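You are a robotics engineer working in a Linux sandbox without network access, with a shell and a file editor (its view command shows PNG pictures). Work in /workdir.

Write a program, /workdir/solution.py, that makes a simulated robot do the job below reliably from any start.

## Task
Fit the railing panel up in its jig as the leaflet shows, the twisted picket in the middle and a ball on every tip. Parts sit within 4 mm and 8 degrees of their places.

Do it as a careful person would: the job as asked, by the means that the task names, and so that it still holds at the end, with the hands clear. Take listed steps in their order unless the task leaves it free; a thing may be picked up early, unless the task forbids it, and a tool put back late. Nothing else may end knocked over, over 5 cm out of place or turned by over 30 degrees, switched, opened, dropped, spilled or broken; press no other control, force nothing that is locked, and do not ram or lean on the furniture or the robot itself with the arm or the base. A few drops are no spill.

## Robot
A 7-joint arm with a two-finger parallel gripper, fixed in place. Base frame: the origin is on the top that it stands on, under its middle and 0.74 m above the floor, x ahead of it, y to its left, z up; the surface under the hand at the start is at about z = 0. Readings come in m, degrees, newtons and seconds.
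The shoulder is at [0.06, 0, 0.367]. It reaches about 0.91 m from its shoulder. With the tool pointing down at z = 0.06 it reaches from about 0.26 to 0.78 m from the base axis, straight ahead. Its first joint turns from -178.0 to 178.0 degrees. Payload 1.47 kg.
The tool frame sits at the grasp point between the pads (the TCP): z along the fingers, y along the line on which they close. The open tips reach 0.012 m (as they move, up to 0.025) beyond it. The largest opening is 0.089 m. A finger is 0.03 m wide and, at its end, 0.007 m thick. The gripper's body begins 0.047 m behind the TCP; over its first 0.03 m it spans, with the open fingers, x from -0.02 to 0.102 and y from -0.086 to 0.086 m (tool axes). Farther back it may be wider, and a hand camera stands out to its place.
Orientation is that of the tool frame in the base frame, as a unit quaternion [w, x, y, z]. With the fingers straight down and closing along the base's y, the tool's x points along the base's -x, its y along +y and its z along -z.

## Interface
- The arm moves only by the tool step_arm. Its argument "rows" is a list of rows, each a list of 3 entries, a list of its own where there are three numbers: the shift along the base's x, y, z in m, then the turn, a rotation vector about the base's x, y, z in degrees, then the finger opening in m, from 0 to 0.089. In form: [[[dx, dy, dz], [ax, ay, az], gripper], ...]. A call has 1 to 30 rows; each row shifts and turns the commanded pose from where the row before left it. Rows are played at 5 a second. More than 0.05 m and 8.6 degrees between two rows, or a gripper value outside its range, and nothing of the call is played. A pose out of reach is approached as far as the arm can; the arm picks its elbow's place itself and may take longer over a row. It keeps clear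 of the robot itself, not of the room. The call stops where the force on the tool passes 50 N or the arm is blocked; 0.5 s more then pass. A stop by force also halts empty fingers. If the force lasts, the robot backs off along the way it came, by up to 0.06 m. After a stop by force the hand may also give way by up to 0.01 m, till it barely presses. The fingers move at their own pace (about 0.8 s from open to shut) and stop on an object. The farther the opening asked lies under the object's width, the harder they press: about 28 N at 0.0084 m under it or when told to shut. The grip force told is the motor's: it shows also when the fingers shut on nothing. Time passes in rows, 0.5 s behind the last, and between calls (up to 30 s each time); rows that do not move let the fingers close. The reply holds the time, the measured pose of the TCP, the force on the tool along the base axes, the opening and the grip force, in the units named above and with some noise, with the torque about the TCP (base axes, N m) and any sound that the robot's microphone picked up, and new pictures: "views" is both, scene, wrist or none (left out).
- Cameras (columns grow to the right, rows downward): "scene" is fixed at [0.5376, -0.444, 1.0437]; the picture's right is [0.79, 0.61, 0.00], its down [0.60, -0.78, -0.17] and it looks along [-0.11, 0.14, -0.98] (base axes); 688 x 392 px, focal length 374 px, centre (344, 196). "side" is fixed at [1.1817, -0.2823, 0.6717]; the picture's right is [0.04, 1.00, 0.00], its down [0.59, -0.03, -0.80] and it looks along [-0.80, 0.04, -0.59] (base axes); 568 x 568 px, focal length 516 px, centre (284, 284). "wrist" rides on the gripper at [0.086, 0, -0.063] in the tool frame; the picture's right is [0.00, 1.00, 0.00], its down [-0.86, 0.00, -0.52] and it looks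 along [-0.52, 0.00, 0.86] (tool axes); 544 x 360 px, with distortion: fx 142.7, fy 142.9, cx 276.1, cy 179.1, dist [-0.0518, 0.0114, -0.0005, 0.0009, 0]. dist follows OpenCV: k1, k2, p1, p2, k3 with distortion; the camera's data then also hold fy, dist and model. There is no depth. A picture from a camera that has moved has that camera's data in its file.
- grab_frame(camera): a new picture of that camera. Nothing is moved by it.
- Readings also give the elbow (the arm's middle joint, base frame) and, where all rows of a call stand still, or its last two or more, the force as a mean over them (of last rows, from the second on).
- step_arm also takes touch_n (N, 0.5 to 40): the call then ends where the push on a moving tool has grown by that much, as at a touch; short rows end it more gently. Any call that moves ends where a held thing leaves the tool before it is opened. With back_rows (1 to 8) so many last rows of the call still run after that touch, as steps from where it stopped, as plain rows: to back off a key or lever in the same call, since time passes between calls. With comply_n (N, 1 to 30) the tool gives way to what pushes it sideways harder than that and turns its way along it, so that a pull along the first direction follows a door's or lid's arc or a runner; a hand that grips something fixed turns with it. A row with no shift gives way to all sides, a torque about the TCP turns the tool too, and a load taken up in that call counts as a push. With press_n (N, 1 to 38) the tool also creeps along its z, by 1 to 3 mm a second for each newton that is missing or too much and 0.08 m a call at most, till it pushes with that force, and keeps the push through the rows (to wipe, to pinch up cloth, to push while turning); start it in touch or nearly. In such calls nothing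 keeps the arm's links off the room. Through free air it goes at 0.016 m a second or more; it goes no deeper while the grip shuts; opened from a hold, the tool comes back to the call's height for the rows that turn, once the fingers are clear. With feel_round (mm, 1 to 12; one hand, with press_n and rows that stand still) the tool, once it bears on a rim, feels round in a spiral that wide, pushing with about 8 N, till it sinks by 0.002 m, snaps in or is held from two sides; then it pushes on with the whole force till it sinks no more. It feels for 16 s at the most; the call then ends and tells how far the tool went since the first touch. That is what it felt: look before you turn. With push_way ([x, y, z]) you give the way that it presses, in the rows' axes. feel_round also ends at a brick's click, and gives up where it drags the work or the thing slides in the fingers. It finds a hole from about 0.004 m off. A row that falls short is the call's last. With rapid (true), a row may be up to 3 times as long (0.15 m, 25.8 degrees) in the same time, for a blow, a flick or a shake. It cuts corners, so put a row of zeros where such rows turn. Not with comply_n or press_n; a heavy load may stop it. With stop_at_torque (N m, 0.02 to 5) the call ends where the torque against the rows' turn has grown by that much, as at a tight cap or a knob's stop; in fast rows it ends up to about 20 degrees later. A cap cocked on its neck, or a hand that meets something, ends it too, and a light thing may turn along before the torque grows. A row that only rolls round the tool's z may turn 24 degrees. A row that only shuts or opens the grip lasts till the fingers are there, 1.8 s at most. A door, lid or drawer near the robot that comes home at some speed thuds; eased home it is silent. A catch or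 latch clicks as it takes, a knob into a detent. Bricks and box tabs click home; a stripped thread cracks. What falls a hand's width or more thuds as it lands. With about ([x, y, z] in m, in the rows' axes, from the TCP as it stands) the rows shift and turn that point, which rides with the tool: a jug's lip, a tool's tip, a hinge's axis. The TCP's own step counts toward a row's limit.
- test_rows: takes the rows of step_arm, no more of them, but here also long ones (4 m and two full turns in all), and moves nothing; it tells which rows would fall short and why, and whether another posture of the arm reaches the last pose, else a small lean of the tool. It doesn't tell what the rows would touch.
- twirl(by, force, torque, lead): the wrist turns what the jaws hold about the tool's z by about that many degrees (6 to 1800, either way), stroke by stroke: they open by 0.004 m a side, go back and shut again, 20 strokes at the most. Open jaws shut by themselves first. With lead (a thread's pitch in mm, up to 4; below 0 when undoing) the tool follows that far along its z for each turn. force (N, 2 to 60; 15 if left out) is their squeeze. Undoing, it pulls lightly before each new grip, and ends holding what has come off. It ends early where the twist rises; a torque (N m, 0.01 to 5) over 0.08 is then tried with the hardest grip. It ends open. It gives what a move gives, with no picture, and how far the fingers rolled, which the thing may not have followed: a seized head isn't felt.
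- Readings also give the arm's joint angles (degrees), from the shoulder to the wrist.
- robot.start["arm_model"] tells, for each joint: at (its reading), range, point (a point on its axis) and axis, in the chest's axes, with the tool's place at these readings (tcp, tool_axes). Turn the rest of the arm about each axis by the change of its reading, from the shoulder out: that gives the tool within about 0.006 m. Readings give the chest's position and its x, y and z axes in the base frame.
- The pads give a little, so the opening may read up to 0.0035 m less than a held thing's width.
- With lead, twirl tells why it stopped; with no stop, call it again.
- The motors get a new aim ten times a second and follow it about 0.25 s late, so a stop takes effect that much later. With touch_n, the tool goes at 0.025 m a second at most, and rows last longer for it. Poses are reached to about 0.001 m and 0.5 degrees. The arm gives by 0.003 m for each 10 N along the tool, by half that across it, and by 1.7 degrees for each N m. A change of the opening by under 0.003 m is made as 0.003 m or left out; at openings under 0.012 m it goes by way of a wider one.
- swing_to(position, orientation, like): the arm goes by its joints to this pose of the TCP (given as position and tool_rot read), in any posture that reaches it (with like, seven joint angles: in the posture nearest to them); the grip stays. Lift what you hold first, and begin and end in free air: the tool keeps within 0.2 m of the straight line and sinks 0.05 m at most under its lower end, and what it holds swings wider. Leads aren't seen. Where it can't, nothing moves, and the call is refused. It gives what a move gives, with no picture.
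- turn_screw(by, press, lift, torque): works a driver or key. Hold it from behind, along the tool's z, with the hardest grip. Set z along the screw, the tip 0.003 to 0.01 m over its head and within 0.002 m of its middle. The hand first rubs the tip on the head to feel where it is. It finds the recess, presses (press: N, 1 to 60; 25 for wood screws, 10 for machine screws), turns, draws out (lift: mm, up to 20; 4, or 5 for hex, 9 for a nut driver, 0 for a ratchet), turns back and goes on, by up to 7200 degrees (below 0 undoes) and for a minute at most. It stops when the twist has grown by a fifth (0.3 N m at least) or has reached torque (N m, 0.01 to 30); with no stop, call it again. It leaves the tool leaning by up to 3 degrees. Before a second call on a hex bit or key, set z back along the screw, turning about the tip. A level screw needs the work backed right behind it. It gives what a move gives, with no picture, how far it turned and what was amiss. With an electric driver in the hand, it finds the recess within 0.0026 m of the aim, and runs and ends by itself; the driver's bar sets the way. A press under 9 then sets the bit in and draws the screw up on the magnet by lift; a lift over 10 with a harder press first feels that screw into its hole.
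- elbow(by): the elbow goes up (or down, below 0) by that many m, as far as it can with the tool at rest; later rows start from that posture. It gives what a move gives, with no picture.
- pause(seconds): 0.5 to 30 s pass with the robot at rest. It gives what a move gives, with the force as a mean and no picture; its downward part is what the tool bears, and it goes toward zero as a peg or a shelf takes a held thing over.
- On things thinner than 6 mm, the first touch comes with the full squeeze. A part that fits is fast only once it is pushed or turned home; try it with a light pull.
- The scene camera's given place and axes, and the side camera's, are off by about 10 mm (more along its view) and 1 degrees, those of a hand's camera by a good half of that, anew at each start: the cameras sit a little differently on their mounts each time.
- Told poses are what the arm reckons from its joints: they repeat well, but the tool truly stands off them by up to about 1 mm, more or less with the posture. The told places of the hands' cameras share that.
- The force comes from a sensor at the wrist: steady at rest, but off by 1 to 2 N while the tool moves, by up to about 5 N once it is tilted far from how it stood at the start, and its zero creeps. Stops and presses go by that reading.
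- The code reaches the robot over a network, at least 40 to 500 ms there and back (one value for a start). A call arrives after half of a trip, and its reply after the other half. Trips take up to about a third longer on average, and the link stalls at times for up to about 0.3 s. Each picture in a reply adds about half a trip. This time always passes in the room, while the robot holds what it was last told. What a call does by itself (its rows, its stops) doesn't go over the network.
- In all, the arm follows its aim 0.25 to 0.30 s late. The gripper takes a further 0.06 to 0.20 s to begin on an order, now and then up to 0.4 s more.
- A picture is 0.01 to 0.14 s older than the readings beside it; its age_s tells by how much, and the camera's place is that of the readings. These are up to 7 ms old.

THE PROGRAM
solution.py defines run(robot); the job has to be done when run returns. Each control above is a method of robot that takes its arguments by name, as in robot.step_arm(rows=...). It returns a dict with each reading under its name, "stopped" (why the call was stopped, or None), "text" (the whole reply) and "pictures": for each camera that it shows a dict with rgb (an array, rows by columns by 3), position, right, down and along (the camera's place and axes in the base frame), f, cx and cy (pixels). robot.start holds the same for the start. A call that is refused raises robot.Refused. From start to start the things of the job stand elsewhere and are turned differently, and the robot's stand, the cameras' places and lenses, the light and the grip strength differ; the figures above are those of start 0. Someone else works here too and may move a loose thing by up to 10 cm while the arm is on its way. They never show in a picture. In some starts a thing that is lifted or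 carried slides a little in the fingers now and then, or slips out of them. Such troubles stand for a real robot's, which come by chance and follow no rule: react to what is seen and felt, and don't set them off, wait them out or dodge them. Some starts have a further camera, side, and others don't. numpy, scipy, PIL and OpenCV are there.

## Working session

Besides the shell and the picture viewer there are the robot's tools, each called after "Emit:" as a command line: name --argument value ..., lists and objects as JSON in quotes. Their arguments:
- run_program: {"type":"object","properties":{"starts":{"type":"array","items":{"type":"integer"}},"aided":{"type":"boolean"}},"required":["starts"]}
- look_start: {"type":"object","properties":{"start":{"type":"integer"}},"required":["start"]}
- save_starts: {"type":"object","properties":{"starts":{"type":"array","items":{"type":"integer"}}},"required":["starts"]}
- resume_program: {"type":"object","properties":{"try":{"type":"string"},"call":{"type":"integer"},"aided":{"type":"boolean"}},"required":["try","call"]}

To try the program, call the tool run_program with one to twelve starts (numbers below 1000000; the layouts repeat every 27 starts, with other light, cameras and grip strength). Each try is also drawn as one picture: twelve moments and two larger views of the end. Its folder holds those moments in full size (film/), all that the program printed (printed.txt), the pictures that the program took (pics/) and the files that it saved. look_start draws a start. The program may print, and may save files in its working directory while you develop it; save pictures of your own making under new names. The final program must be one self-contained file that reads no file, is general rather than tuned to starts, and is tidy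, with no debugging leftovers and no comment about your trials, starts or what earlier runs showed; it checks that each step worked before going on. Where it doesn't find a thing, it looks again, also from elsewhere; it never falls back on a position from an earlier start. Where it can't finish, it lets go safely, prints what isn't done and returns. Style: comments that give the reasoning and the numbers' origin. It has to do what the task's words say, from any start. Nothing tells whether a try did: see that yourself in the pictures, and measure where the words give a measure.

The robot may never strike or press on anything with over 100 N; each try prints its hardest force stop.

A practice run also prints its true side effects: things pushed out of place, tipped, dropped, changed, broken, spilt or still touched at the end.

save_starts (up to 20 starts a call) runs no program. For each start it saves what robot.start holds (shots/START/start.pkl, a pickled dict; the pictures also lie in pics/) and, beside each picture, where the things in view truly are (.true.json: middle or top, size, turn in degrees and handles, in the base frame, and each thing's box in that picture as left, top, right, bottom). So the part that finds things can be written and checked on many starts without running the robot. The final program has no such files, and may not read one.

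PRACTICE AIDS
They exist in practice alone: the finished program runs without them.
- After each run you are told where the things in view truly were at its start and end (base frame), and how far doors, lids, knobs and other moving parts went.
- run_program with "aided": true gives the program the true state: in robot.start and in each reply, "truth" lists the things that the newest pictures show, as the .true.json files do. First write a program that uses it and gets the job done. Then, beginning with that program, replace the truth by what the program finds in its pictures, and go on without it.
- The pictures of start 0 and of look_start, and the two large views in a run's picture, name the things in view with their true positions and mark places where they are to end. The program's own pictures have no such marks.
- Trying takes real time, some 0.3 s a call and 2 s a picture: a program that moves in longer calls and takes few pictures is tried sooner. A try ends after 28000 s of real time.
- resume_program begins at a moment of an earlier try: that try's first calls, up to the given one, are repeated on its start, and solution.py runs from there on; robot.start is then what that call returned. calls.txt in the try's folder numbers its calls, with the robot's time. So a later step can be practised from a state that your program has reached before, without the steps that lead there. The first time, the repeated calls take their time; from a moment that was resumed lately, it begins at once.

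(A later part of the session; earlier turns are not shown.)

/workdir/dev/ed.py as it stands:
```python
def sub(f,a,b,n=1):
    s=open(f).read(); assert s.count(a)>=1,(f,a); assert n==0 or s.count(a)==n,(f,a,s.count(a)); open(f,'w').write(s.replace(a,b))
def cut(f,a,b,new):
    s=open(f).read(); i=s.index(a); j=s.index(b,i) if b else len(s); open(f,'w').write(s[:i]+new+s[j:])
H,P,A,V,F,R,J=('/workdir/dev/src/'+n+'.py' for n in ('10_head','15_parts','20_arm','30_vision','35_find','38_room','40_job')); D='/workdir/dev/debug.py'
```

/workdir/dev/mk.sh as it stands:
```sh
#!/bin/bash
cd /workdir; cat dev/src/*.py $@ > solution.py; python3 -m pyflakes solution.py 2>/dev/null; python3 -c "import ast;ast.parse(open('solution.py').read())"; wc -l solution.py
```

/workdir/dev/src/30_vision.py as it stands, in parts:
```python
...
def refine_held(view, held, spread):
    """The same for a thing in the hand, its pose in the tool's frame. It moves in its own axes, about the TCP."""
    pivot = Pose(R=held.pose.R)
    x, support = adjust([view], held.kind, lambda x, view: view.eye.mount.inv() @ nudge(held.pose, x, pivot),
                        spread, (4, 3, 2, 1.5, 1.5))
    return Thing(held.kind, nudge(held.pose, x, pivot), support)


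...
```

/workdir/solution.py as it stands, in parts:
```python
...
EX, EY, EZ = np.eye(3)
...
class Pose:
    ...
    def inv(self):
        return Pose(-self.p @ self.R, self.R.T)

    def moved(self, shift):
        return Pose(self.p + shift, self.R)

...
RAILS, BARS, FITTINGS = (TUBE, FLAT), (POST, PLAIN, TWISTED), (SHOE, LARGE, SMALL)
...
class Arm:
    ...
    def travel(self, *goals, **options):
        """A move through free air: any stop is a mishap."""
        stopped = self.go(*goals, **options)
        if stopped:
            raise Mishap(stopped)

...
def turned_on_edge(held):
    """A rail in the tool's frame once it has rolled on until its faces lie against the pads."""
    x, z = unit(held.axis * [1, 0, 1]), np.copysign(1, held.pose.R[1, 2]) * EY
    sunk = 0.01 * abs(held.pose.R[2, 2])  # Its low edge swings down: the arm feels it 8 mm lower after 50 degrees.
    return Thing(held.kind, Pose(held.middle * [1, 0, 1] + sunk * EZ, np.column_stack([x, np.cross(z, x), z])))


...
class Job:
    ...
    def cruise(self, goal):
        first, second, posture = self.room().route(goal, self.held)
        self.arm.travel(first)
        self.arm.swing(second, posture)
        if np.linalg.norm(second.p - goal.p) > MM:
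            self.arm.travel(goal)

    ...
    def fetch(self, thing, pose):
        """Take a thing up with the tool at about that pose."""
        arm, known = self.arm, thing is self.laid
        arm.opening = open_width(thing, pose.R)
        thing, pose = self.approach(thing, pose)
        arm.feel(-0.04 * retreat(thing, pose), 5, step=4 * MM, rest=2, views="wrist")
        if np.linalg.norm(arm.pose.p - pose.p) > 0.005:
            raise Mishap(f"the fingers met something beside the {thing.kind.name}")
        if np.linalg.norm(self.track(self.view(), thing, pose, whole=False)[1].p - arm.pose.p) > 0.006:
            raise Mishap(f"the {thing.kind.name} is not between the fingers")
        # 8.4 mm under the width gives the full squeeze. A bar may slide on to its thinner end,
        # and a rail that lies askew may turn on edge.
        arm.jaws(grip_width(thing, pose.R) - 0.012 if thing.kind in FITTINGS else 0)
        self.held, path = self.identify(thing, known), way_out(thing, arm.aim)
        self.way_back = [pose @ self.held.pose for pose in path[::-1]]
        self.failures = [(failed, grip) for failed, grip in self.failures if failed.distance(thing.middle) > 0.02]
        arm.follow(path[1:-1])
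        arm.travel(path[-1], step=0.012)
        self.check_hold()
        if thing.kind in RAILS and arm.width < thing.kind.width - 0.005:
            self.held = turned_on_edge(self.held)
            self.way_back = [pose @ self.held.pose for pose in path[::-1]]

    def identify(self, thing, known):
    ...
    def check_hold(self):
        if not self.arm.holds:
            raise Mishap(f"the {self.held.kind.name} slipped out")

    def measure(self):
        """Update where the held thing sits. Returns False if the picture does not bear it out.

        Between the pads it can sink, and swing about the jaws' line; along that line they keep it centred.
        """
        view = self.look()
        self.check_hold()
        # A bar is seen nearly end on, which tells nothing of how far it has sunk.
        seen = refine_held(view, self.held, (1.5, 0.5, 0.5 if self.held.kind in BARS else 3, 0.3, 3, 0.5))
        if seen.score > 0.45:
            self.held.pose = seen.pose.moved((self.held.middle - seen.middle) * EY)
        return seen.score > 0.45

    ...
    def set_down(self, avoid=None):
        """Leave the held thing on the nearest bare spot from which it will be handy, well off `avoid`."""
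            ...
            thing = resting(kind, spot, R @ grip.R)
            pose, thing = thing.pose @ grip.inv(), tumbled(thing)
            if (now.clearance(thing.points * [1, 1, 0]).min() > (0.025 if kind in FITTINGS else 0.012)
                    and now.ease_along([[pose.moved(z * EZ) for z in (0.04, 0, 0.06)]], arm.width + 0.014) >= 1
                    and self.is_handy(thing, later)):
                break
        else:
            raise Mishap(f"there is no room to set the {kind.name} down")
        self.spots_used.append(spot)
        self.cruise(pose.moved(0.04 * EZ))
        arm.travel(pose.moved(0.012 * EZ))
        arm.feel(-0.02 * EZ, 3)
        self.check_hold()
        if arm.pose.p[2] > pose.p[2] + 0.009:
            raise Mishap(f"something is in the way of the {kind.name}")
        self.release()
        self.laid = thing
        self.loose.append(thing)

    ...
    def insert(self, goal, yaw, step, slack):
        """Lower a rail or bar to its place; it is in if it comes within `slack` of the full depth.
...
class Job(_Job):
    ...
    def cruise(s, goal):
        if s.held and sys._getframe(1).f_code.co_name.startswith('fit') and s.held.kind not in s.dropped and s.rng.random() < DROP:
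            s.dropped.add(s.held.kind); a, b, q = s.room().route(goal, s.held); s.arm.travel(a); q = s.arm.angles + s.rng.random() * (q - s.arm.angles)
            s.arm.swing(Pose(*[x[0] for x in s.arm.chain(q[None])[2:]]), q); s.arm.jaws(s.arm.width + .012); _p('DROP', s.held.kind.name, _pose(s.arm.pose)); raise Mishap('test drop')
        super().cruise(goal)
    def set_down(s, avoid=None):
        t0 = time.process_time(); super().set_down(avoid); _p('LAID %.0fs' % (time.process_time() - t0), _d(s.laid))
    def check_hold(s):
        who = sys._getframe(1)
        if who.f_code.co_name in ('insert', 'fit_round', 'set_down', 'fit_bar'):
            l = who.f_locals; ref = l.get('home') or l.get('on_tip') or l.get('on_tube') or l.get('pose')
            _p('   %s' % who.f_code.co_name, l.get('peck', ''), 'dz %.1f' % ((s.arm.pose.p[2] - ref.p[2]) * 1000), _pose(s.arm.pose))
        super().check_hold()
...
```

```bash
cd /workdir; cp -r dev/src dev/src_045; python3 - <<'E'
import sys
sys.path.insert(0,'/workdir/dev')
from ed import *
sub(J,'''        self.check_hold()
        if thing.kind in RAILS and arm.width < thing.kind.width - 0.005:
            self.held = turned_on_edge(self.held)
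            self.way_back = [pose @ self.held.pose for pose in path[::-1]]
''','''        self.check_hold()
        self.note_turning()
''')
sub(J,'''    def measure(self):
''','''    def note_turning(self):
        """A rail that was caught askew may turn on edge in the jaws at any time. Returns True if it now has."""
        held = self.held
        if held.kind not in RAILS or self.arm.width > held.kind.width - 0.005 or abs(held.pose.R[1, 2]) > 0.999:
            return False
        self.held = turned_on_edge(held)
        self.way_back = [pose @ held.pose.inv() @ self.held.pose for pose in self.way_back]
        return True

    def measure(self):
''')
sub(J,'''        # A bar is seen nearly end on, which tells nothing of how far it has sunk.
        seen = refine_held(view, self.held, (1.5, 0.5, 0.5 if self.held.kind in BARS else 3, 0.3, 3, 0.5))
''','''        # A bar is seen nearly end on, which tells nothing of how far it has sunk; a rail's edges tell little.
        sinking = 3 if self.held.kind in FITTINGS else 1 if self.held.kind in RAILS else 0.5
        seen = refine_held(view, self.held, (1.5, 0.5, sinking, 0.3, 3, 0.5))
''')
sub(J,'''        self.spots_used.append(spot)
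        self.cruise(pose.moved(0.04 * EZ))
        arm.travel(pose.moved(0.012 * EZ))
''','''        self.cruise(pose.moved(0.04 * EZ))
        self.check_hold()
        if self.note_turning():
            self.set_down(avoid)
            return
        self.spots_used.append(spot)
        arm.travel(pose.moved(0.012 * EZ))
''')
E
dev/mk.sh; awk 'length>120' solution.py | wc -l; grep -n -i -E "trial|start [0-9]|earlier run|debug|truth" solution.py; cat dev/src/30_vision.py
```

```text
1905 solution.py
0


# --------------------------------------------------------------------------------------------
# Seeing
# --------------------------------------------------------------------------------------------

def ramp(x, zero, one):
    return np.clip((x - zero) / (one - zero), 0, 1)


def blur(image, sigma):
    return cv2.GaussianBlur(image.astype(np.float32), (0, 0), sigma)


def sample(image, uv, how=cv2.INTER_LINEAR):
    """The image at pixel places given as an array of rows by columns by 2."""
    return cv2.remap(image, uv.astype(np.float32), None, how)


def told_pose(picture):
    axes = np.array([picture["right"], picture["down"], picture["along"]]).T
    return Pose(picture["position"], Rotation.from_matrix(axes).as_matrix())


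class Picture:
    """A picture of any camera, taken at its word."""

    def __init__(self, picture):
        self.data = picture
        self.rgb = blur(picture["rgb"], 0.6)
        self.clear = np.ones(self.rgb.shape[:2], np.float32)

    @property
    def camera(self):
        return told_pose(self.data)

    def pixels(self, points):
        """Points in the camera's frame to pixels."""
        data = self.data
        k1, k2, p1, p2, _ = data.get("dist", [0] * 5)
        depth = np.maximum(points[..., 2], 1e-3)
        x, y = np.clip(points[..., 0] / depth, -3, 3), np.clip(points[..., 1] / depth, -3, 3)
        r2 = x * x + y * y
        k = 1 + k1 * r2 + k2 * r2 * r2
        x, y = x * k + 2 * p1 * x * y + p2 * (r2 + 2 * x * x), y * k + p1 * (r2 + 2 * y * y) + 2 * p2 * x * y
        return np.stack([data["f"] * x + data["cx"], data.get("fy", data["f"]) * y + data["cy"]], -1)

    def project(self, points):
        return self.pixels(self.camera.inv()(points))


class Eye:
    """What is known about the hand's camera: where it sits, and the colour it gives the wood."""

    def __init__(self, tool, picture):
        self.told = self.mount = tool.inv() @ told_pose(picture)
        self.wood = None


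class View(Picture):
    """A picture of the hand's camera."""

    def __init__(self, eye, picture, position, opening):
        super().__init__(picture)
        self.eye = eye
        # The camera's axes are told with one more digit than the tool's.
        self.tool = Pose(position, told_pose(picture).R @ eye.told.R.T)
        # The lens smears beyond 55 degrees off its axis, and the hand hides the foot of the picture.
        self.clear[:5] = self.clear[305:] = self.clear[:, :85] = self.clear[:, 467:] = 0
        inner, tip = opening / 2, tip_reach(opening)
        for side in (-1, 1):
            for box in (((-0.015, 0.015), (inner + 0.001, inner + 0.011), (-0.03, tip)),
                        ((-0.016, 0.016), (inner + 0.003, inner + 0.018), (-0.04, tip - 0.018)),
                        ((-0.016, 0.016), (inner * 0.6 + 0.007, inner + 0.03), (-0.07, tip - 0.042))):
                corners = np.array(list(product(*box))) * [1, side, 1]
                uv = self.pixels(eye.mount.inv()(corners))
                cv2.fillConvexPoly(self.clear, cv2.convexHull(uv.round().astype(np.int32)), 0)

    @property
    def camera(self):
        return self.tool @ self.eye.mount

    def shows(self, point):
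        return sample(self.clear, self.project(point)[None, None])[0, 0] > 0.99

    def clear_of(self, things):
        """The clear pixels, less those that the things cover."""
        clear = self.clear.copy()
        for thing in things:
            for points in SURFACES[thing.kind.name]:
                cv2.fillConvexPoly(clear, cv2.convexHull(self.project(thing.pose(points)).round().astype(np.int32)), 0)
        return cv2.erode(clear, np.ones((3, 3)))

    @cached_property
    def contrast(self):
        """Brightness and tint against the wood's. Shadows leave no mark in the tint."""
        q = self.rgb / self.eye.wood
        return np.dstack([q.mean(2), 1.5 * (q[..., 2] - q[..., 0])]).astype(np.float32)

    @cached_property
    def colours(self):
        """For each colour, how much each pixel looks like it (0 to 1).

        The hue, log(blue / red) against the wood's, hardly changes with the lighting: gold -0.8,
        brown racks -0.15, wood 0, floor, paper and silver 0.4, steel 0.6 and the jig 1.4.
        """
        q = self.rgb / self.eye.wood
        hue = np.log((q[..., 2] + 0.03) / (q[..., 0] + 0.03))
        light = q[..., 1]
        # The hand shades the table, so brightness is taken against that of the wood nearby.
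        wooden = (np.abs(hue) < 0.1) & (light > 0.4)
        light = light * (blur(wooden, 12) + 0.02) / (blur(wooden * light, 12) + 0.02)
        black = ramp(light, 0.55, 0.4) * ramp(hue, -0.3, -0.1) * ramp(hue, 1.0, 0.8)
        grey = ramp(hue, 0.1, 0.25) * ramp(hue, 1.1, 0.9)
        # The racks differ from the table more in log(green / red): by -0.08, against 0.02 for its grain.
        brown = ramp(np.log((q[..., 1] + 0.03) / (q[..., 0] + 0.03)), -0.035, -0.06)
        colours = {
            "wood": ramp(np.abs(hue), 0.17, 0.1) * ramp(light, 0.5, 0.65) * (1 - brown),
            "brown": brown,
            "gold": ramp(hue, -0.2, -0.45),
            "silver": ramp(hue, 0.05, 0.2) * ramp(hue, 1.1, 0.9) * ramp(light, 0.3, 0.5),
            "steel": ramp(hue, 0.2, 0.45) * ramp(hue, 1.1, 0.9) * ramp(light, 1.1, 0.9),
            "iron": np.maximum(ramp(light, 0.8, 0.6) * ramp(hue, -0.14, -0.04) * ramp(hue, 1.0, 0.8),
                               grey * ramp(light, 1.2, 1.0)),
            "black": black,
            "blue": ramp(hue, 0.5, 1.0),
        }
        colours = {name: image.astype(np.float32) for name, image in colours.items()}
        # Where the jig's blue fades into the wood, a thin line has the hue of silver.
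        colours["silver"] = cv2.morphologyEx(colours["silver"], cv2.MORPH_OPEN, np.ones((3, 3)))
        # The twist's bright glints lie between its dark flanks.
        closed = cv2.morphologyEx(colours["iron"], cv2.MORPH_CLOSE, np.ones((7, 7)))
        colours["iron"] = np.maximum(colours["iron"], closed * grey.astype(np.float32))
        return colours


def outline(part, eye):
    """Points along the outline of one solid as seen from `eye`, with their tangents."""
    shape, middle, half = part
    eye = eye - middle
    lines = []

    def straight(centre, axis):
        count = max(2, min(25, int(half[axis] / 0.002)))
        along = np.linspace(-1, 1, count) * (half[axis] - min(0.002, 0.6 * half[axis]))
        lines.append((centre + along[:, None] * np.eye(3)[axis], np.tile(np.eye(3)[axis], (count, 1))))

    angles = np.linspace(0, 2 * np.pi, 36, endpoint=False)[:, None]
    if shape == "ball":
        towards, k = unit(eye), half[0] / np.linalg.norm(eye)
        a = unit(np.cross(towards, [0.1, 0.2, 1]))
        b = np.cross(towards, a)
        ring = a * np.cos(angles) + b * np.sin(angles)
        lines.append((half[0] * (k * towards + np.sqrt(1 - k * k) * ring), np.cross(towards, ring)))
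    elif shape == "rod":
        ring = EX * np.cos(angles) + EY * np.sin(angles)
        facing = ring @ eye > half[0]
        for end in (-1, 1):
            rim = ring[facing != (end * eye[2] > half[2])]
            lines.append((half[0] * rim + end * half[2] * EZ, np.cross(EZ, rim)))
            if facing.any():
                aside = end * np.degrees(np.arccos(half[0] / np.hypot(*eye[:2])))
                straight(half[0] * turn(EZ, heading(eye) + aside) @ EX, 2)
    else:
        for axis, first, second in product(range(3), (-1, 1), (-1, 1)):
            corner = np.roll([0, first, second], axis)
            faces_seen = np.sum(corner * eye > half)
            if (corner[2] == 1 and eye[2] > 0) if shape == "hole" else faces_seen == 1:
                straight(corner * half, axis)
    if not lines:
        return np.zeros((0, 3)), np.zeros((0, 3))
    return middle + np.vstack([p for p, _ in lines]), np.vstack([t for _, t in lines])


def in_line(part, eye, points):
    """Which of the sight lines from `eye` through the points meet the solid."""
    start, way = (eye - part.middle) / part.half, (points - eye) / part.half + 1e-12
    near, far = np.zeros(len(points)), np.full(len(points), np.inf)
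    round_axes = {"rod": 2, "ball": 3}.get(part.shape, 0)
    if round_axes:
        s, w = start[:round_axes], way[:, :round_axes]
        a, b = np.sum(w * w, 1), w @ s
        root = np.sqrt(np.maximum(b * b - a * (s @ s - 1), 0))
        near, far = np.maximum(near, (-b - root) / a), (-b + root) / a
    for axis in range(round_axes, 3):
        t = (np.array([[-1], [1]]) - start[axis]) / way[:, axis]
        near, far = np.maximum(near, t.min(0)), np.minimum(far, t.max(0))
    return near < far


def silhouette(view, kind, seen, others=()):
    """The part's outline in a view: points in its own frame, pixels and outward normals.

    `seen` is its pose in the camera's frame. Stretches in line with other things are left out.
    """
    eye = seen.inv().p
    found = []
    for part in kind.solids:
        points, tangents = outline(part, eye)
        uv = view.pixels(seen(points))
        along = unit(view.pixels(seen(points + 1e-4 * tangents)) - uv + 1e-9)
        normals = along[:, ::-1] * [-1, 1]
        outward = np.sign(np.sum((uv - view.pixels(seen(part.middle))) * normals, 1) + 1e-9)
        normals *= outward[:, None] * (-1 if part.shape == "hole" else 1)
        keep = seen(points)[:, 2] > 0.02
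        for other in kind.solids:
            if other is not part and "hole" not in (other.shape, part.shape):
                keep &= ~in_line(other, eye, points)
        found.append(np.hstack([points, uv, normals])[keep])
    found = np.vstack(found)
    for thing in others:
        camera = thing.pose.inv() @ view.camera
        for other in thing.kind.solids:
            found = found[~in_line(other, camera.p, (camera @ seen)(found[:, :3]))]
    if len(found):
        found = found[sample(view.clear, (found[:, 3:5] + 2 * found[:, 5:])[None])[0] > 0.99]
    return found[:, :3], found[:, 3:5], found[:, 5:]


def edges(view, colour, uv, normals, reach):
    """Search along each normal for the step from that colour to another: offsets and weights."""
    steps = np.arange(-reach - 2, reach + 2.01, 0.5)
    at = uv[:, None] + steps[:, None] * normals[:, None]
    along = normals[:, None, ::-1] * [-1, 1]
    # Silver is about as bright as the wood, so there the step in colour counts as well.
    image = np.dstack([view.contrast, 0.25 * view.colours[colour]]) if colour == "silver" else view.contrast
    profile = sum(sample(image, at + k * along, cv2.INTER_CUBIC) for k in (-1, 0, 1)) / 3
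    slope = np.linalg.norm(gaussian_filter1d(profile, 1.0, axis=1, order=1), axis=2) * 2
    # Shiny parts mirror the wood at their rim, so the inside is judged 2 and 4 px in.
    inside = np.maximum(*(sample(view.colours[colour], at - k * normals[:, None]) for k in (2, 4)))
    change = np.clip(inside - sample(view.colours[colour], at + 2 * normals[:, None]), 0, 1)[:, 4:-4]
    before, here, after = slope[:, 3:-5], slope[:, 4:-4], slope[:, 5:-3]
    steps = steps[4:-4]
    # 0.08 per pixel is the slope of a clear edge; the wood's grain gives about 0.02.
    weight = np.minimum(here / 0.08, 1) * (0.15 + 0.85 * change) * ((here >= before) & (here > after))
    pick = np.arange(len(uv)), np.argmax(weight * np.sqrt(here) * np.exp(-(steps / reach) ** 2), 1)
    bend = np.minimum(before[pick] - 2 * here[pick] + after[pick], -1e-9)
    offsets = steps[pick[1]] + 0.5 * np.clip(0.5 * (before[pick] - after[pick]) / bend, -1, 1)
    return offsets, weight[pick]


def adjust(views, kind, place, spread, reaches, others=()):
    """Fit parameters so that a part's outline meets the edges in the views.

    place(x, view) is the part's pose in that camera's frame; spread[i] is how far x[i] is expected
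    to lie from 0. Returns x and the share of the outline that has a fitting edge within a pixel.
    """
    spread = np.asarray(spread, float)
    free = np.flatnonzero(spread)
    x, swell, support = np.zeros(len(spread)), 0.0, 0.0
    for reach in reaches:
        rows, agreed = [], []
        for view in views:
            points, uv, normals = silhouette(view, kind, place(x, view), others)
            if len(points) < 4:
                continue
            offsets, weights = edges(view, kind.colour, uv, normals, reach)
            slopes = [np.sum((view.pixels(place(x + 0.01 * spread * (np.arange(len(x)) == i), view)(points))
                              - uv) * normals, 1) / 0.01 for i in free]
            # A last unknown: blur shrinks a small round thing by up to a pixel, which would read as distance.
            slopes.append(np.full(len(points), float(kind in FITTINGS)))
            agreed.append((np.abs(offsets - swell) < 1) * np.minimum(2 * weights, 1))
            # Neighbours along an edge err together: a view counts as 20 readings good to 0.3 px.
            rows.append(np.column_stack(slopes + [offsets, weights * min(1, 20 / len(points)) / 0.3 ** 2]))
        if not rows:
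            break
        rows = np.vstack(rows)
        J, offsets, weights = rows[:, :-2], rows[:, -2], rows[:, -1]
        step, so_far = np.zeros(len(free) + 1), np.append(x[free] / spread[free], 0)
        for scale in np.linspace(reach, max(0.5, reach / 4), 6):
            w = weights / (1 + ((offsets - J @ step) / scale) ** 2)
            step = np.linalg.solve(J.T @ (w[:, None] * J) + np.eye(len(step)), J.T @ (w * offsets) - so_far)
        x[free] += step[:-1] * spread[free]
        swell = step[-1]
        # A glimpse of a few points proves nothing.
        support = sum(map(np.sum, agreed)) / max(sum(map(len, agreed)), 30)
    return x, support


def nudge(pose, x, pivot):
    """Shift a pose by x[:3] mm and turn it by x[3:] degrees, in the axes of `pivot` and about it."""
    return pivot @ Pose(x[:3] * MM, turn(x[3:6], 1)) @ pivot.inv() @ pose


def refine(views, thing, spread, reaches=(5, 3, 2, 1.5, 1.5), pivot=None, others=()):
    """A thing that stands still, fitted to views. By default it turns about its origin, in base axes."""
    pivot = pivot or Pose(thing.pose.p)
    x, support = adjust(views, thing.kind, lambda x, view: view.camera.inv() @ nudge(thing.pose, x, pivot),
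                        spread, reaches, others)
    return Thing(thing.kind, nudge(thing.pose, x, pivot), support)


def refine_held(view, held, spread):
    """The same for a thing in the hand, its pose in the tool's frame. It moves in its own axes, about the TCP."""
    pivot = Pose(R=held.pose.R)
    x, support = adjust([view], held.kind, lambda x, view: view.eye.mount.inv() @ nudge(held.pose, x, pivot),
                        spread, (4, 3, 2, 1.5, 1.5))
    return Thing(held.kind, nudge(held.pose, x, pivot), support)


def calibrate(views, jig):
    """Find the camera's true mount together with the jig, from views with the hand turned many ways.

    The told mount is off by some 6 mm and 0.6 degrees, far more than the holes forgive.
    """
    eye = views[0].eye

    def poses(x):
        return nudge(eye.mount, x[:6], Pose(eye.mount.p)), nudge(jig, x[6:], Pose(jig.p))

    def place(x, view):
        mount, plate = poses(x)
        return (view.tool @ mount).inv() @ plate

    x, support = adjust(views, JIG, place, [8, 8, 8, 1, 1, 1, 20, 20, 1, 0, 0, 3],
                        (20, 14, 10, 6, 4, 3, 2, 1.5, 1.5))
    eye.mount, jig = poses(x)
    return jig, support


def blue_plates(picture):
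    """Blue patches on the table within reach, the most jig-like first: (misfit, pose)."""
    cell = 3 * MM
    line = np.arange(-0.9, 0.9, cell)
    grid = np.dstack([*np.meshgrid(line, line), np.full((len(line),) * 2, JIG_TOP)])
    blue = ((picture.rgb[..., 2] > 1.4 * picture.rgb[..., 0] + 4) * picture.clear).astype(np.float32)
    mask = (sample(blue, picture.project(grid)) > 0.5).astype(np.uint8)
    found = []
    for contour in cv2.findContours(mask, cv2.RETR_EXTERNAL, cv2.CHAIN_APPROX_NONE)[0]:
        centre, sides, angle = cv2.minAreaRect(contour)
        centre, (width, length) = line[0] + cell * np.array(centre), np.sort(sides) * cell
        if width > 0.04 and length > 0.1 and 0.25 < np.hypot(*centre) < 0.8:
            # The plate's x is its long side, taken to point away from the robot.
            yaw = heading(centre) + wrap(angle + 90 * (sides[1] > sides[0]) - heading(centre), 180)
            found.append((abs(length - 0.36) + 4 * abs(width - 0.08), Pose([*centre, 0], turn(EZ, yaw))))
    return sorted(found, key=lambda item: item[0])


def wood_colour(view, jig):
    """The median of the warm pixels round the jig."""
    around = np.dstack([*np.meshgrid(np.linspace(-0.25, 0.25, 50), np.linspace(-0.12, 0.12, 30)),
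                        np.zeros((30, 50))])
    rgb = sample(view.rgb, view.project(jig(around))).reshape(-1, 3)
    return np.median(rgb[rgb[:, 2] < 0.8 * rgb[:, 0]], 0)
```

```bash
cd /workdir; cat dev/src/35_find.py; ls runs | tail -20; df -h /workdir | tail -1; free -m
```

```text
# --------------------------------------------------------------------------------------------
# Finding the loose parts
# --------------------------------------------------------------------------------------------

CELL = 2 * MM
# Scores that a true part exceeds and a stain, a shadow or another part does not.
LEAST_SCORE = {TUBE: 0.5, FLAT: 0.5, POST: 0.5, PLAIN: 0.43, TWISTED: 0.43, SHOE: 0.75, LARGE: 0.72, SMALL: 0.75}


def smooth(image, inside):
    """The mean of a map over the cells whose offsets (u, v) in m satisfy `inside`."""
    line = np.arange(-90, 91) * CELL
    kernel = inside(*np.meshgrid(line, line)).astype(np.float32)
    rows, columns = (np.abs(k - 90).max() for k in np.nonzero(kernel))
    kernel = kernel[90 - rows:91 + rows, 90 - columns:91 + columns]
    return cv2.filter2D(image, -1, kernel / kernel.sum())


def ring(image, inner, outer):
    return smooth(image, lambda u, v: (np.hypot(u, v) >= inner) & (np.hypot(u, v) <= outer))


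def stripe(image, direction, along, across):
    """The mean over the cells within those ranges, either way, along and across a heading."""
    def inside(u, v):
        c, s = np.cos(np.radians(direction)), np.sin(np.radians(direction))
        x, y = np.abs(c * u + s * v), np.abs(c * v - s * u)
        return (along[0] <= x) & (x <= along[1]) & (across[0] <= y) & (y <= across[1])
    return smooth(image, inside)


def distance_to(mask):
    """For each cell, how far it is to the nearest cell of the mask, in m."""
    return np.minimum(cv2.distanceTransform((~mask).astype(np.uint8), cv2.DIST_L2, 5) * CELL, 1)


def peaks(score, least, apart, most):
    """Cells of the highest scores that lie that far apart, the best first."""
    score, found = score.copy(), []
    while len(found) < most and score.max() > least:
        row, column = np.unravel_index(np.argmax(score), score.shape)
        found.append((row, column))
        cv2.circle(score, (int(column), int(row)), int(apart / CELL), 0, -1)
    return found


def fill(views, thing):
    """How much more of a ball's colour lies 7 mm within its outline than 5 mm outside it."""
    # The collar of a standing ball mirrors the wood and is left out.
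    kind, found = Kind("ball", thing.kind.colour, 0, thing.kind.solids[:1 if thing.upright else 2]), []
    for view in views:
        _, uv, normals = silhouette(view, kind, view.camera.inv() @ thing.pose)
        if len(uv):
            mm = normals * MM * view.data["f"] / np.linalg.norm(view.camera.p - thing.middle)
            inner, outer = (sample(view.colours[kind.colour], (uv + k * mm)[None])[0] for k in (-7, 5))
            found.extend(inner - outer)
    # A true fit reaches 0.95 standing, but only 0.8 with the collar.
    return np.mean(found or [0]) / (0.95 if thing.upright else 0.8)


def refit(views, thing, others=(), reaches=(6, 4, 3, 2, 1.5, 1.5)):
    """A loose part fitted to views, moving only in the ways that its posture allows."""
    kind, on_end, pivot = thing.kind, thing.on_end, Pose(thing.middle, turn(EZ, heading(thing.axis)))
    if kind in FITTINGS:
        spread = [5, 5, 0.5, 0, 0, 0] if on_end else [5, 5, 0.5, 0, 5 * (kind is SHOE), 25]
        thing = refine(views, thing, spread, reaches, pivot, others)
        if kind is LARGE:  # Its rim mirrors the wood, which may leave little of an outline.
            thing.score = max(0.3 * thing.score + 0.7 * fill(views, thing), 0.9 * thing.score)
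        return thing
    if on_end:
        return refine(views, thing, [4, 4, 1, 0.3, 0.3, 0], reaches, None, others)
    # What lies level on the table stays so; only a thing that lies on something may sink or slope.
    free = thing.points[:, 2].min() > MM or abs(thing.axis[2]) > 0.01
    rolls = kind in RAILS and (free or np.abs(thing.pose.R[2]).max() < 0.9999)
    thing = refine(views, thing, [8, 4, 2 * free, 2 * rolls, 2 * free, 3], reaches, pivot, others)
    thing.score *= thing.points[:, 2].min() > -0.003
    return thing


def fit_small(views, kind, spot, others):
    """A shoe or ball near that spot, in whichever way it rests."""
    guesses = [resting(kind, spot, R) for R in rests(kind)]
    guesses += [resting(kind, spot + 0.007 * way, np.eye(3)) for way in (EX, -EX, EY, -EY)]
    # A fallen posture has more freedom to fit, so it has to win by a margin.
    return max((refit(views, guess, others, (4, 3, 2, 1.5, 1.5)) for guess in guesses),
               key=lambda thing: thing.score + 0.06 * thing.upright)


def fit_long(views, kind, middle, axis, others):
    """A rail or a fallen bar: flat on the table under that line, along it or, a rail, rolled."""
    foot, level = middle * [1, 1, 0], unit(axis * [1, 1, 0])
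    guesses = [laid_along(kind, foot, level), laid_along(kind, middle, axis)]
    guesses += [Thing(kind, guesses[0].pose.moved(JIG_TOP * EZ))]
    if kind in RAILS:
        guesses += [laid_along(kind, foot, level, roll) for roll in (-37, 37, 90)]
    found = [refit(views, guess, others) for guess in guesses]
    # The plain posture has the least freedom to fit, so the others have to win by a margin.
    return max(found, key=lambda thing: thing.score + 0.08 * (thing is found[0]))


def fit_closely(view, thing, others):
    """A thing that is roughly known, fitted to one close view."""
    if thing.kind in RAILS:  # One edge may be up on something, which does not show from afar.
        found = [refit([view], laid_along(thing.kind, thing.middle, thing.axis, roll), others)
                 for roll in (0, -18, 18, -37, 37, 90)]
        return max(found, key=lambda rail: rail.score + holes_match([view], rail) + 0.1 * (rail is found[0]))
    # A wide search may catch a neighbour's stronger edge, so it has to fit clearly better.
    near, wide = refit([view], thing, others, (2, 1.5, 1.5)), refit([view], thing, others)
    return wide if wide.score > near.score + 0.2 else near


def other_posture(view, thing, others):
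    """The best fit of a shoe or ball that rests in another way than it seemed to."""
    foot, guesses = Pose(thing.middle).at(thing.points[:, 2].min()).p, []
    for guess in (resting(thing.kind, foot, R) for R in rests(thing.kind) if R[:, 2] @ thing.axis < 0.5):
        # On the same sight line lies either its sphere or, as the collar looks much the same, its bulk.
        for seen, own in ((thing.middle, guess.middle), (thing.bulk, guess.bulk)):
            ray = seen - view.camera.p
            guesses.append(Thing(thing.kind, guess.pose.moved(seen - own + ray * (own[2] - seen[2]) / ray[2])))
    return max((refit([view], guess, others) for guess in guesses), key=lambda found: found.score)


def holes_match(views, rail):
    """A rail that was pushed along its length still fits its outline, but not its holes."""
    holes = Kind("holes", rail.kind.colour, 0, rail.kind.solids[1:])
    return refine(views, Thing(holes, rail.pose), [1, 1, 0, 0, 0, 0], (2, 1.5)).score


def is_in_place(view, thing, others):
    """Whether a view shows a part of the panel where it belongs."""
    if thing.kind is SHOE:  # Its outline is lost against the tube, but its flange is only 0.5 to 0.7 as bright.
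        flange, tube = (sample(view.contrast[..., 0], view.project(thing.pose(
            [list(product((-x, x), (-0.004, 0, 0.004), [z]))]))).mean() for x, z in ((0.0115, 0.01), (0.023, 0)))
        return flange < 0.82 * tube
    lean = 0.7 * (thing.kind in BARS)  # A bar leans a little until the rail is on.
    seen = refine([view], thing, [1.5, 1.5, 1, lean, lean, 0], (3, 2, 1.5), others=others)
    # An empty place scores up to 0.25, or 0.4 with a rail or bar askew over it; one in place scores 0.5 or more.
    return (seen.score > (0.38 if thing.kind in FITTINGS else 0.45)
            and np.linalg.norm(seen.middle - thing.middle) < 0.0035)


def perched(views, thing, others):
    """A fitting, or the flat rail, that sits on top of the tips and has not gone down; or None."""
    if thing.kind not in (*FITTINGS, FLAT):
        return None
    guesses = [Thing(thing.kind, thing.pose.at(TIP + height)) for height in (-0.007, -0.002, 0.003)]
    seen = max((refine(views, guess, [2, 2, 2, 3, 3, 0], others=others) for guess in guesses),
               key=lambda found: found.score)
    return seen if seen.score > 0.45 else None


def twistedness(views, bar):
    """The twisted picket is lighter than the plain ones, and its ridges make it flicker every 18 mm along."""
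    z, found = np.linspace(-0.05, 0.05, 50), []
    for view in views:
        across = np.outer([-0.003, 0, 0.003], unit(np.cross(EZ, view.camera.p - bar.middle)))
        strip = sample(view.contrast[..., 0], view.project(bar.middle + z[:, None, None] * EZ + across))
        found.append(strip.mean() * np.abs(np.hanning(50) * np.exp(2j * np.pi * z / 0.018) @ strip).mean())
    return np.mean(found)


def select(found, wanted, known):
    """The best of the found things within reach, at most wanted[kind] of each and no two in one place."""
    chosen = []
    for thing in sorted(found, key=lambda thing: -thing.score):
        if (thing.score > LEAST_SCORE[thing.kind] and np.hypot(*thing.middle[:2]) < 0.9
                and sum(alike(other.kind) is alike(thing.kind) for other in chosen) < wanted[alike(thing.kind)]
                and not any(other.meets(thing.middle) for other in known + chosen)):
            chosen.append(thing)
    return chosen


class Survey:
    """The table as several views agree on it, on a grid in the jig's frame.

    A place at the right height looks the same from everywhere; at a wrong height the views differ.
    """

    CORNER, FAR_CORNER = np.array([-0.44, -0.34]), np.array([0.58, 0.46])  # all that is in reach

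    def __init__(self, views, jig):
        self.views, self.jig = views, jig
        u, v = np.meshgrid(*(np.arange(*ends, CELL) for ends in zip(self.CORNER, self.FAR_CORNER)))
        self.grid = jig(np.dstack([u, v, 0 * u]))
        wood, seen = self.layers("wood", 0)
        self.bare = (wood * seen).max(0)

    def cells(self, points):
        """The column and row of the cell under each point."""
        cells = np.round((self.jig.inv()(points)[..., :2] - self.CORNER) / CELL).astype(np.int32)
        return np.clip(cells, 0, np.array(self.bare.shape[::-1], np.int32) - 1)

    def under(self, maps, points):
        """The values of a map, or of a stack of maps, under the points."""
        columns, rows = np.moveaxis(self.cells(points), -1, 0)
        return maps[..., rows, columns]

    def heights(self, things):
        """A map of how high those things rise."""
        heights = np.zeros_like(self.bare)
        parts = [thing.pose(points) for thing in things for points in SURFACES[thing.kind.name]]
        for points in sorted(parts, key=lambda points: points[:, 2].max()):
            cv2.fillConvexPoly(heights, cv2.convexHull(self.cells(points)), points[:, 2].max())
        return heights

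    def clutter(self, things):
        """A map of how high all else may rise: what is not bare wood, the higher the wider it is."""
        # Shadows and outlines reach 12 mm round a known thing.
        other = (self.bare < 0.5) & (distance_to(self.heights(things) > 0) > 0.012)
        other[:, :3] = other[:, -3:] = True  # Nothing is to be laid beyond the ends of the grid.
        across = self.jig.inv()(self.grid)[..., 1]
        # To the jig's right the table ends, and nothing stands there.
        heights = np.minimum(1.5 * distance_to(~other), np.where(across < -0.2, 0.02, 0.27))
        # To its left the leaflet's easel rises by 2 in 1 to 0.27 m, and its sides are sheer.
        # Parts of the print look like wood, so it is known by being mostly something else.
        wide = distance_to(ring(other.astype(np.float32), 0, 0.04) > 0.8) < 0.03
        depth = np.cumsum(wide & (across > 0.08), 0) * CELL
        easel = cv2.dilate(np.minimum(2 * depth + 0.02, 0.27) * wide * (depth > 0), np.ones((1, 41)))
        return np.maximum(heights * (heights > 0.005), easel)

    def racks(self, things):
        """A map of the brown racks' blocks, 12 mm high at least. Even beside a part, no shadow has their colour."""
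        brown = (self.agreed("brown", 0.01, things) > 0.6).astype(np.uint8)
        return 0.012 * cv2.morphologyEx(brown, cv2.MORPH_OPEN, np.ones((7, 7)))  # The strip between them is low.

    def layers(self, colour, z, others=()):
        """For each view, that colour at that height over each cell, and whether the view shows it."""
        places = [view.project(self.grid + z * EZ).astype(np.float32) for view in self.views]
        others = [other for other in others if other.kind is not JIG]
        return (np.array([sample(view.colours[colour], uv) for view, uv in zip(self.views, places)]),
                np.array([sample(view.clear_of(others), uv) for view, uv in zip(self.views, places)]))

    def agreed(self, colour, z, others):
        values, seen = self.layers(colour, z, others)
        return (values * seen).sum(0) / np.maximum(seen.sum(0), 1.5)

    def nearest_views(self, point):
        showing = [view for view in self.views if view.shows(point)]
        return sorted(showing, key=lambda view: np.linalg.norm(view.camera.p - point))[:4]

    def still_there(self, thing, things):
        """A thing that was found before, with a score that is 0 if it has gone."""
        others = [other for other in things if other is not thing and other.kind is not JIG]
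        seen = refit(self.nearest_views(thing.middle), thing, others, (2, 1.5, 1.5))
        # Having been there counts for it.
        thing.score = (seen.score + 0.08) * (np.linalg.norm(seen.middle - thing.middle) < 0.004)
        return thing

    def fittings(self, kind, others):
        """Shoes or balls: spots of their colour and size that hide the wood and have it round them."""
        radius = kind.width / 2
        layers = [self.agreed(kind.colour, z, others) for z in (max(kind.solids[0].middle[2], 0.018), radius)]
        spot = np.maximum(*(ring(layer, 0, 0.7 * radius) - 1.5 * ring(layer, radius + 0.008, radius + 0.016)
                            for layer in layers))
        known = self.heights(others)
        around = ring(np.maximum(self.bare, known > 0), radius + 0.006, radius + 0.014)
        score = spot * (1 - 0.5 * ring(self.bare, 0, 0.006)) * ramp(around, 0.1, 0.7) * (known < 0.01)
        # The jig is searched apart, or its white lettering would crowd out a silver ball on the table.
        cells = peaks(score * (known == 0), 0.25, 0.028, 5) + peaks(score * (known > 0), 0.25, 0.028, 3)
        spots = [self.grid[cell] + known[cell] * EZ for cell in cells]
        others = [other for other in others if other.kind is not JIG]
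        return [fit_small(self.nearest_views(spot), kind, spot, others) for spot in spots
                if len(self.nearest_views(spot)) > 1]

    def on_rail(self, kind, rail, others):
        """Balls that have come to rest on top of the flat rail in the panel."""
        others = [other for other in others if other.kind in FITTINGS]
        layer = self.agreed(kind.colour, FLAT_TOP + kind.solids[0].middle[2], others)
        score = ring(layer, 0, 0.35 * kind.width) * (self.heights([rail]) > 0)
        spots = [self.grid[cell] + FLAT_TOP * EZ for cell in peaks(score, 0.4, 0.028, 2)]
        return [fit_small(self.nearest_views(spot), kind, spot, others) for spot in spots]

    def long_parts(self, kinds, others):
        """Rails or fallen bars: stripes of their colour, unlike what lies beside and beyond them.

        It is sought on the table; at all heights, as one end may rest on something; and narrow, as if on edge.
        """
        length, width = max(kinds[0].solids[0].half), min(kind.width for kind in kinds)
        levels = np.arange(0.01, 0.06, 0.008)
        layers = np.array([self.agreed(kinds[0].colour, z, others) for z in levels])
        lines = []
        for colour, half in ((layers[0], width / 2), (layers.max(0) ** 2, width / 2), (layers[2], 0.005)):
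            best, direction, most = np.zeros_like(colour), np.zeros_like(colour), len(lines) + 3
            for angle in range(0, 180, 3):
                score = (stripe(colour, angle, (0, length), (0, 0.8 * half))
                         - 0.5 * stripe(colour, angle, (0, length), (half + 0.008, half + 0.014))
                         - 0.3 * stripe(colour, angle, (length + 0.004, length + 0.02), (0, half)))
                direction[score > best] = angle + heading(self.jig.R[:, 0])
                best = np.maximum(best, score)
            for cell in peaks(best, 0.35, 0.02, 40):
                offsets = [turn(EZ, -along) @ (self.grid[cell] - middle) for middle, along in lines[most - 3:]]
                if len(lines) < most and all(abs(u) > length or abs(v) > 0.022 for u, v, _ in offsets):
                    lines.append((self.grid[cell], direction[cell]))
        found, known, others = [], self.heights(others), [other for other in others if other.kind is not JIG]
        for middle, along in lines:
            axis = turn(EZ, along) @ EX
            section = self.under(layers, middle + np.linspace(-0.9, 0.9, 40)[:, None] * length * axis)
            slopes = [np.linspace(*ends, 40).round().astype(int) for ends in product(range(len(levels)), repeat=2)]
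            z = levels[max(slopes, key=lambda slope: section[slope, range(40)].sum())]
            middle, axis = middle + z.mean() * EZ, unit(1.8 * length * axis + (z[-1] - z[0]) * EZ)
            if len(self.nearest_views(middle)) > 1:
                found += [fit_long(self.nearest_views(middle), kind, middle, axis, others) for kind in kinds]
        for thing in found:  # It cannot lie within something else.
            thing.score *= np.mean(thing.line(15)[:, 2] > self.under(known, thing.line(15)) + 0.001)
        return found

    def standing_bars(self, middle, others):
        """Bars in a rack round `middle`: spots with iron over them at every height, in every view that shows it."""
        iron, seen, shared = 0, 0, 0
        for z in np.arange(0.05, 0.18, 0.02):
            values, shown = self.layers("iron", z)
            iron, seen, shared = iron + values * shown, seen + shown, shared + shown.min(0)
        each = (iron + 0.7) / (seen + 1)
        score = (each.min(0) + each.mean(0)) / 2
        score = (ring(score, 0, 0.004) - ring(score, 0.016, 0.024)) * (self.heights(others) == 0)
        score *= (shared > 1.5) & (np.linalg.norm(self.grid - middle, axis=2) < 0.2)
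        poses = [Pose(self.grid[cell] + 0.096 * EZ, self.jig.R) for cell in peaks(score, 0.17, 0.025, 8)]
        # The two sorts of picket have much the same outline; they are told apart afterwards.
        return [refit(self.views, Thing(kind, pose), [Thing(POST, other) for other in poses if other is not pose])
                for pose in poses for kind in (POST, PLAIN)]
042_start151
042_start157
043_start162
043_start163
043_start166
043_start171
043_start172
043_start186
044_start165
044_start167
044_start168
044_start176
044_start181
044_start185
045_start165
045_start169
045_start176
045_start178
045_start184
045_start203
/dev/vda        252G   12G   70G  15% /
               total        used        free      shared  buff/cache   available
Mem:            3984         362        1150          13        2719        3621
Swap:              0           0           0
```

```bash
cd /workdir; cp solution.py dev/final_046.py; grep -c "development only" solution.py
```

```text
0
```

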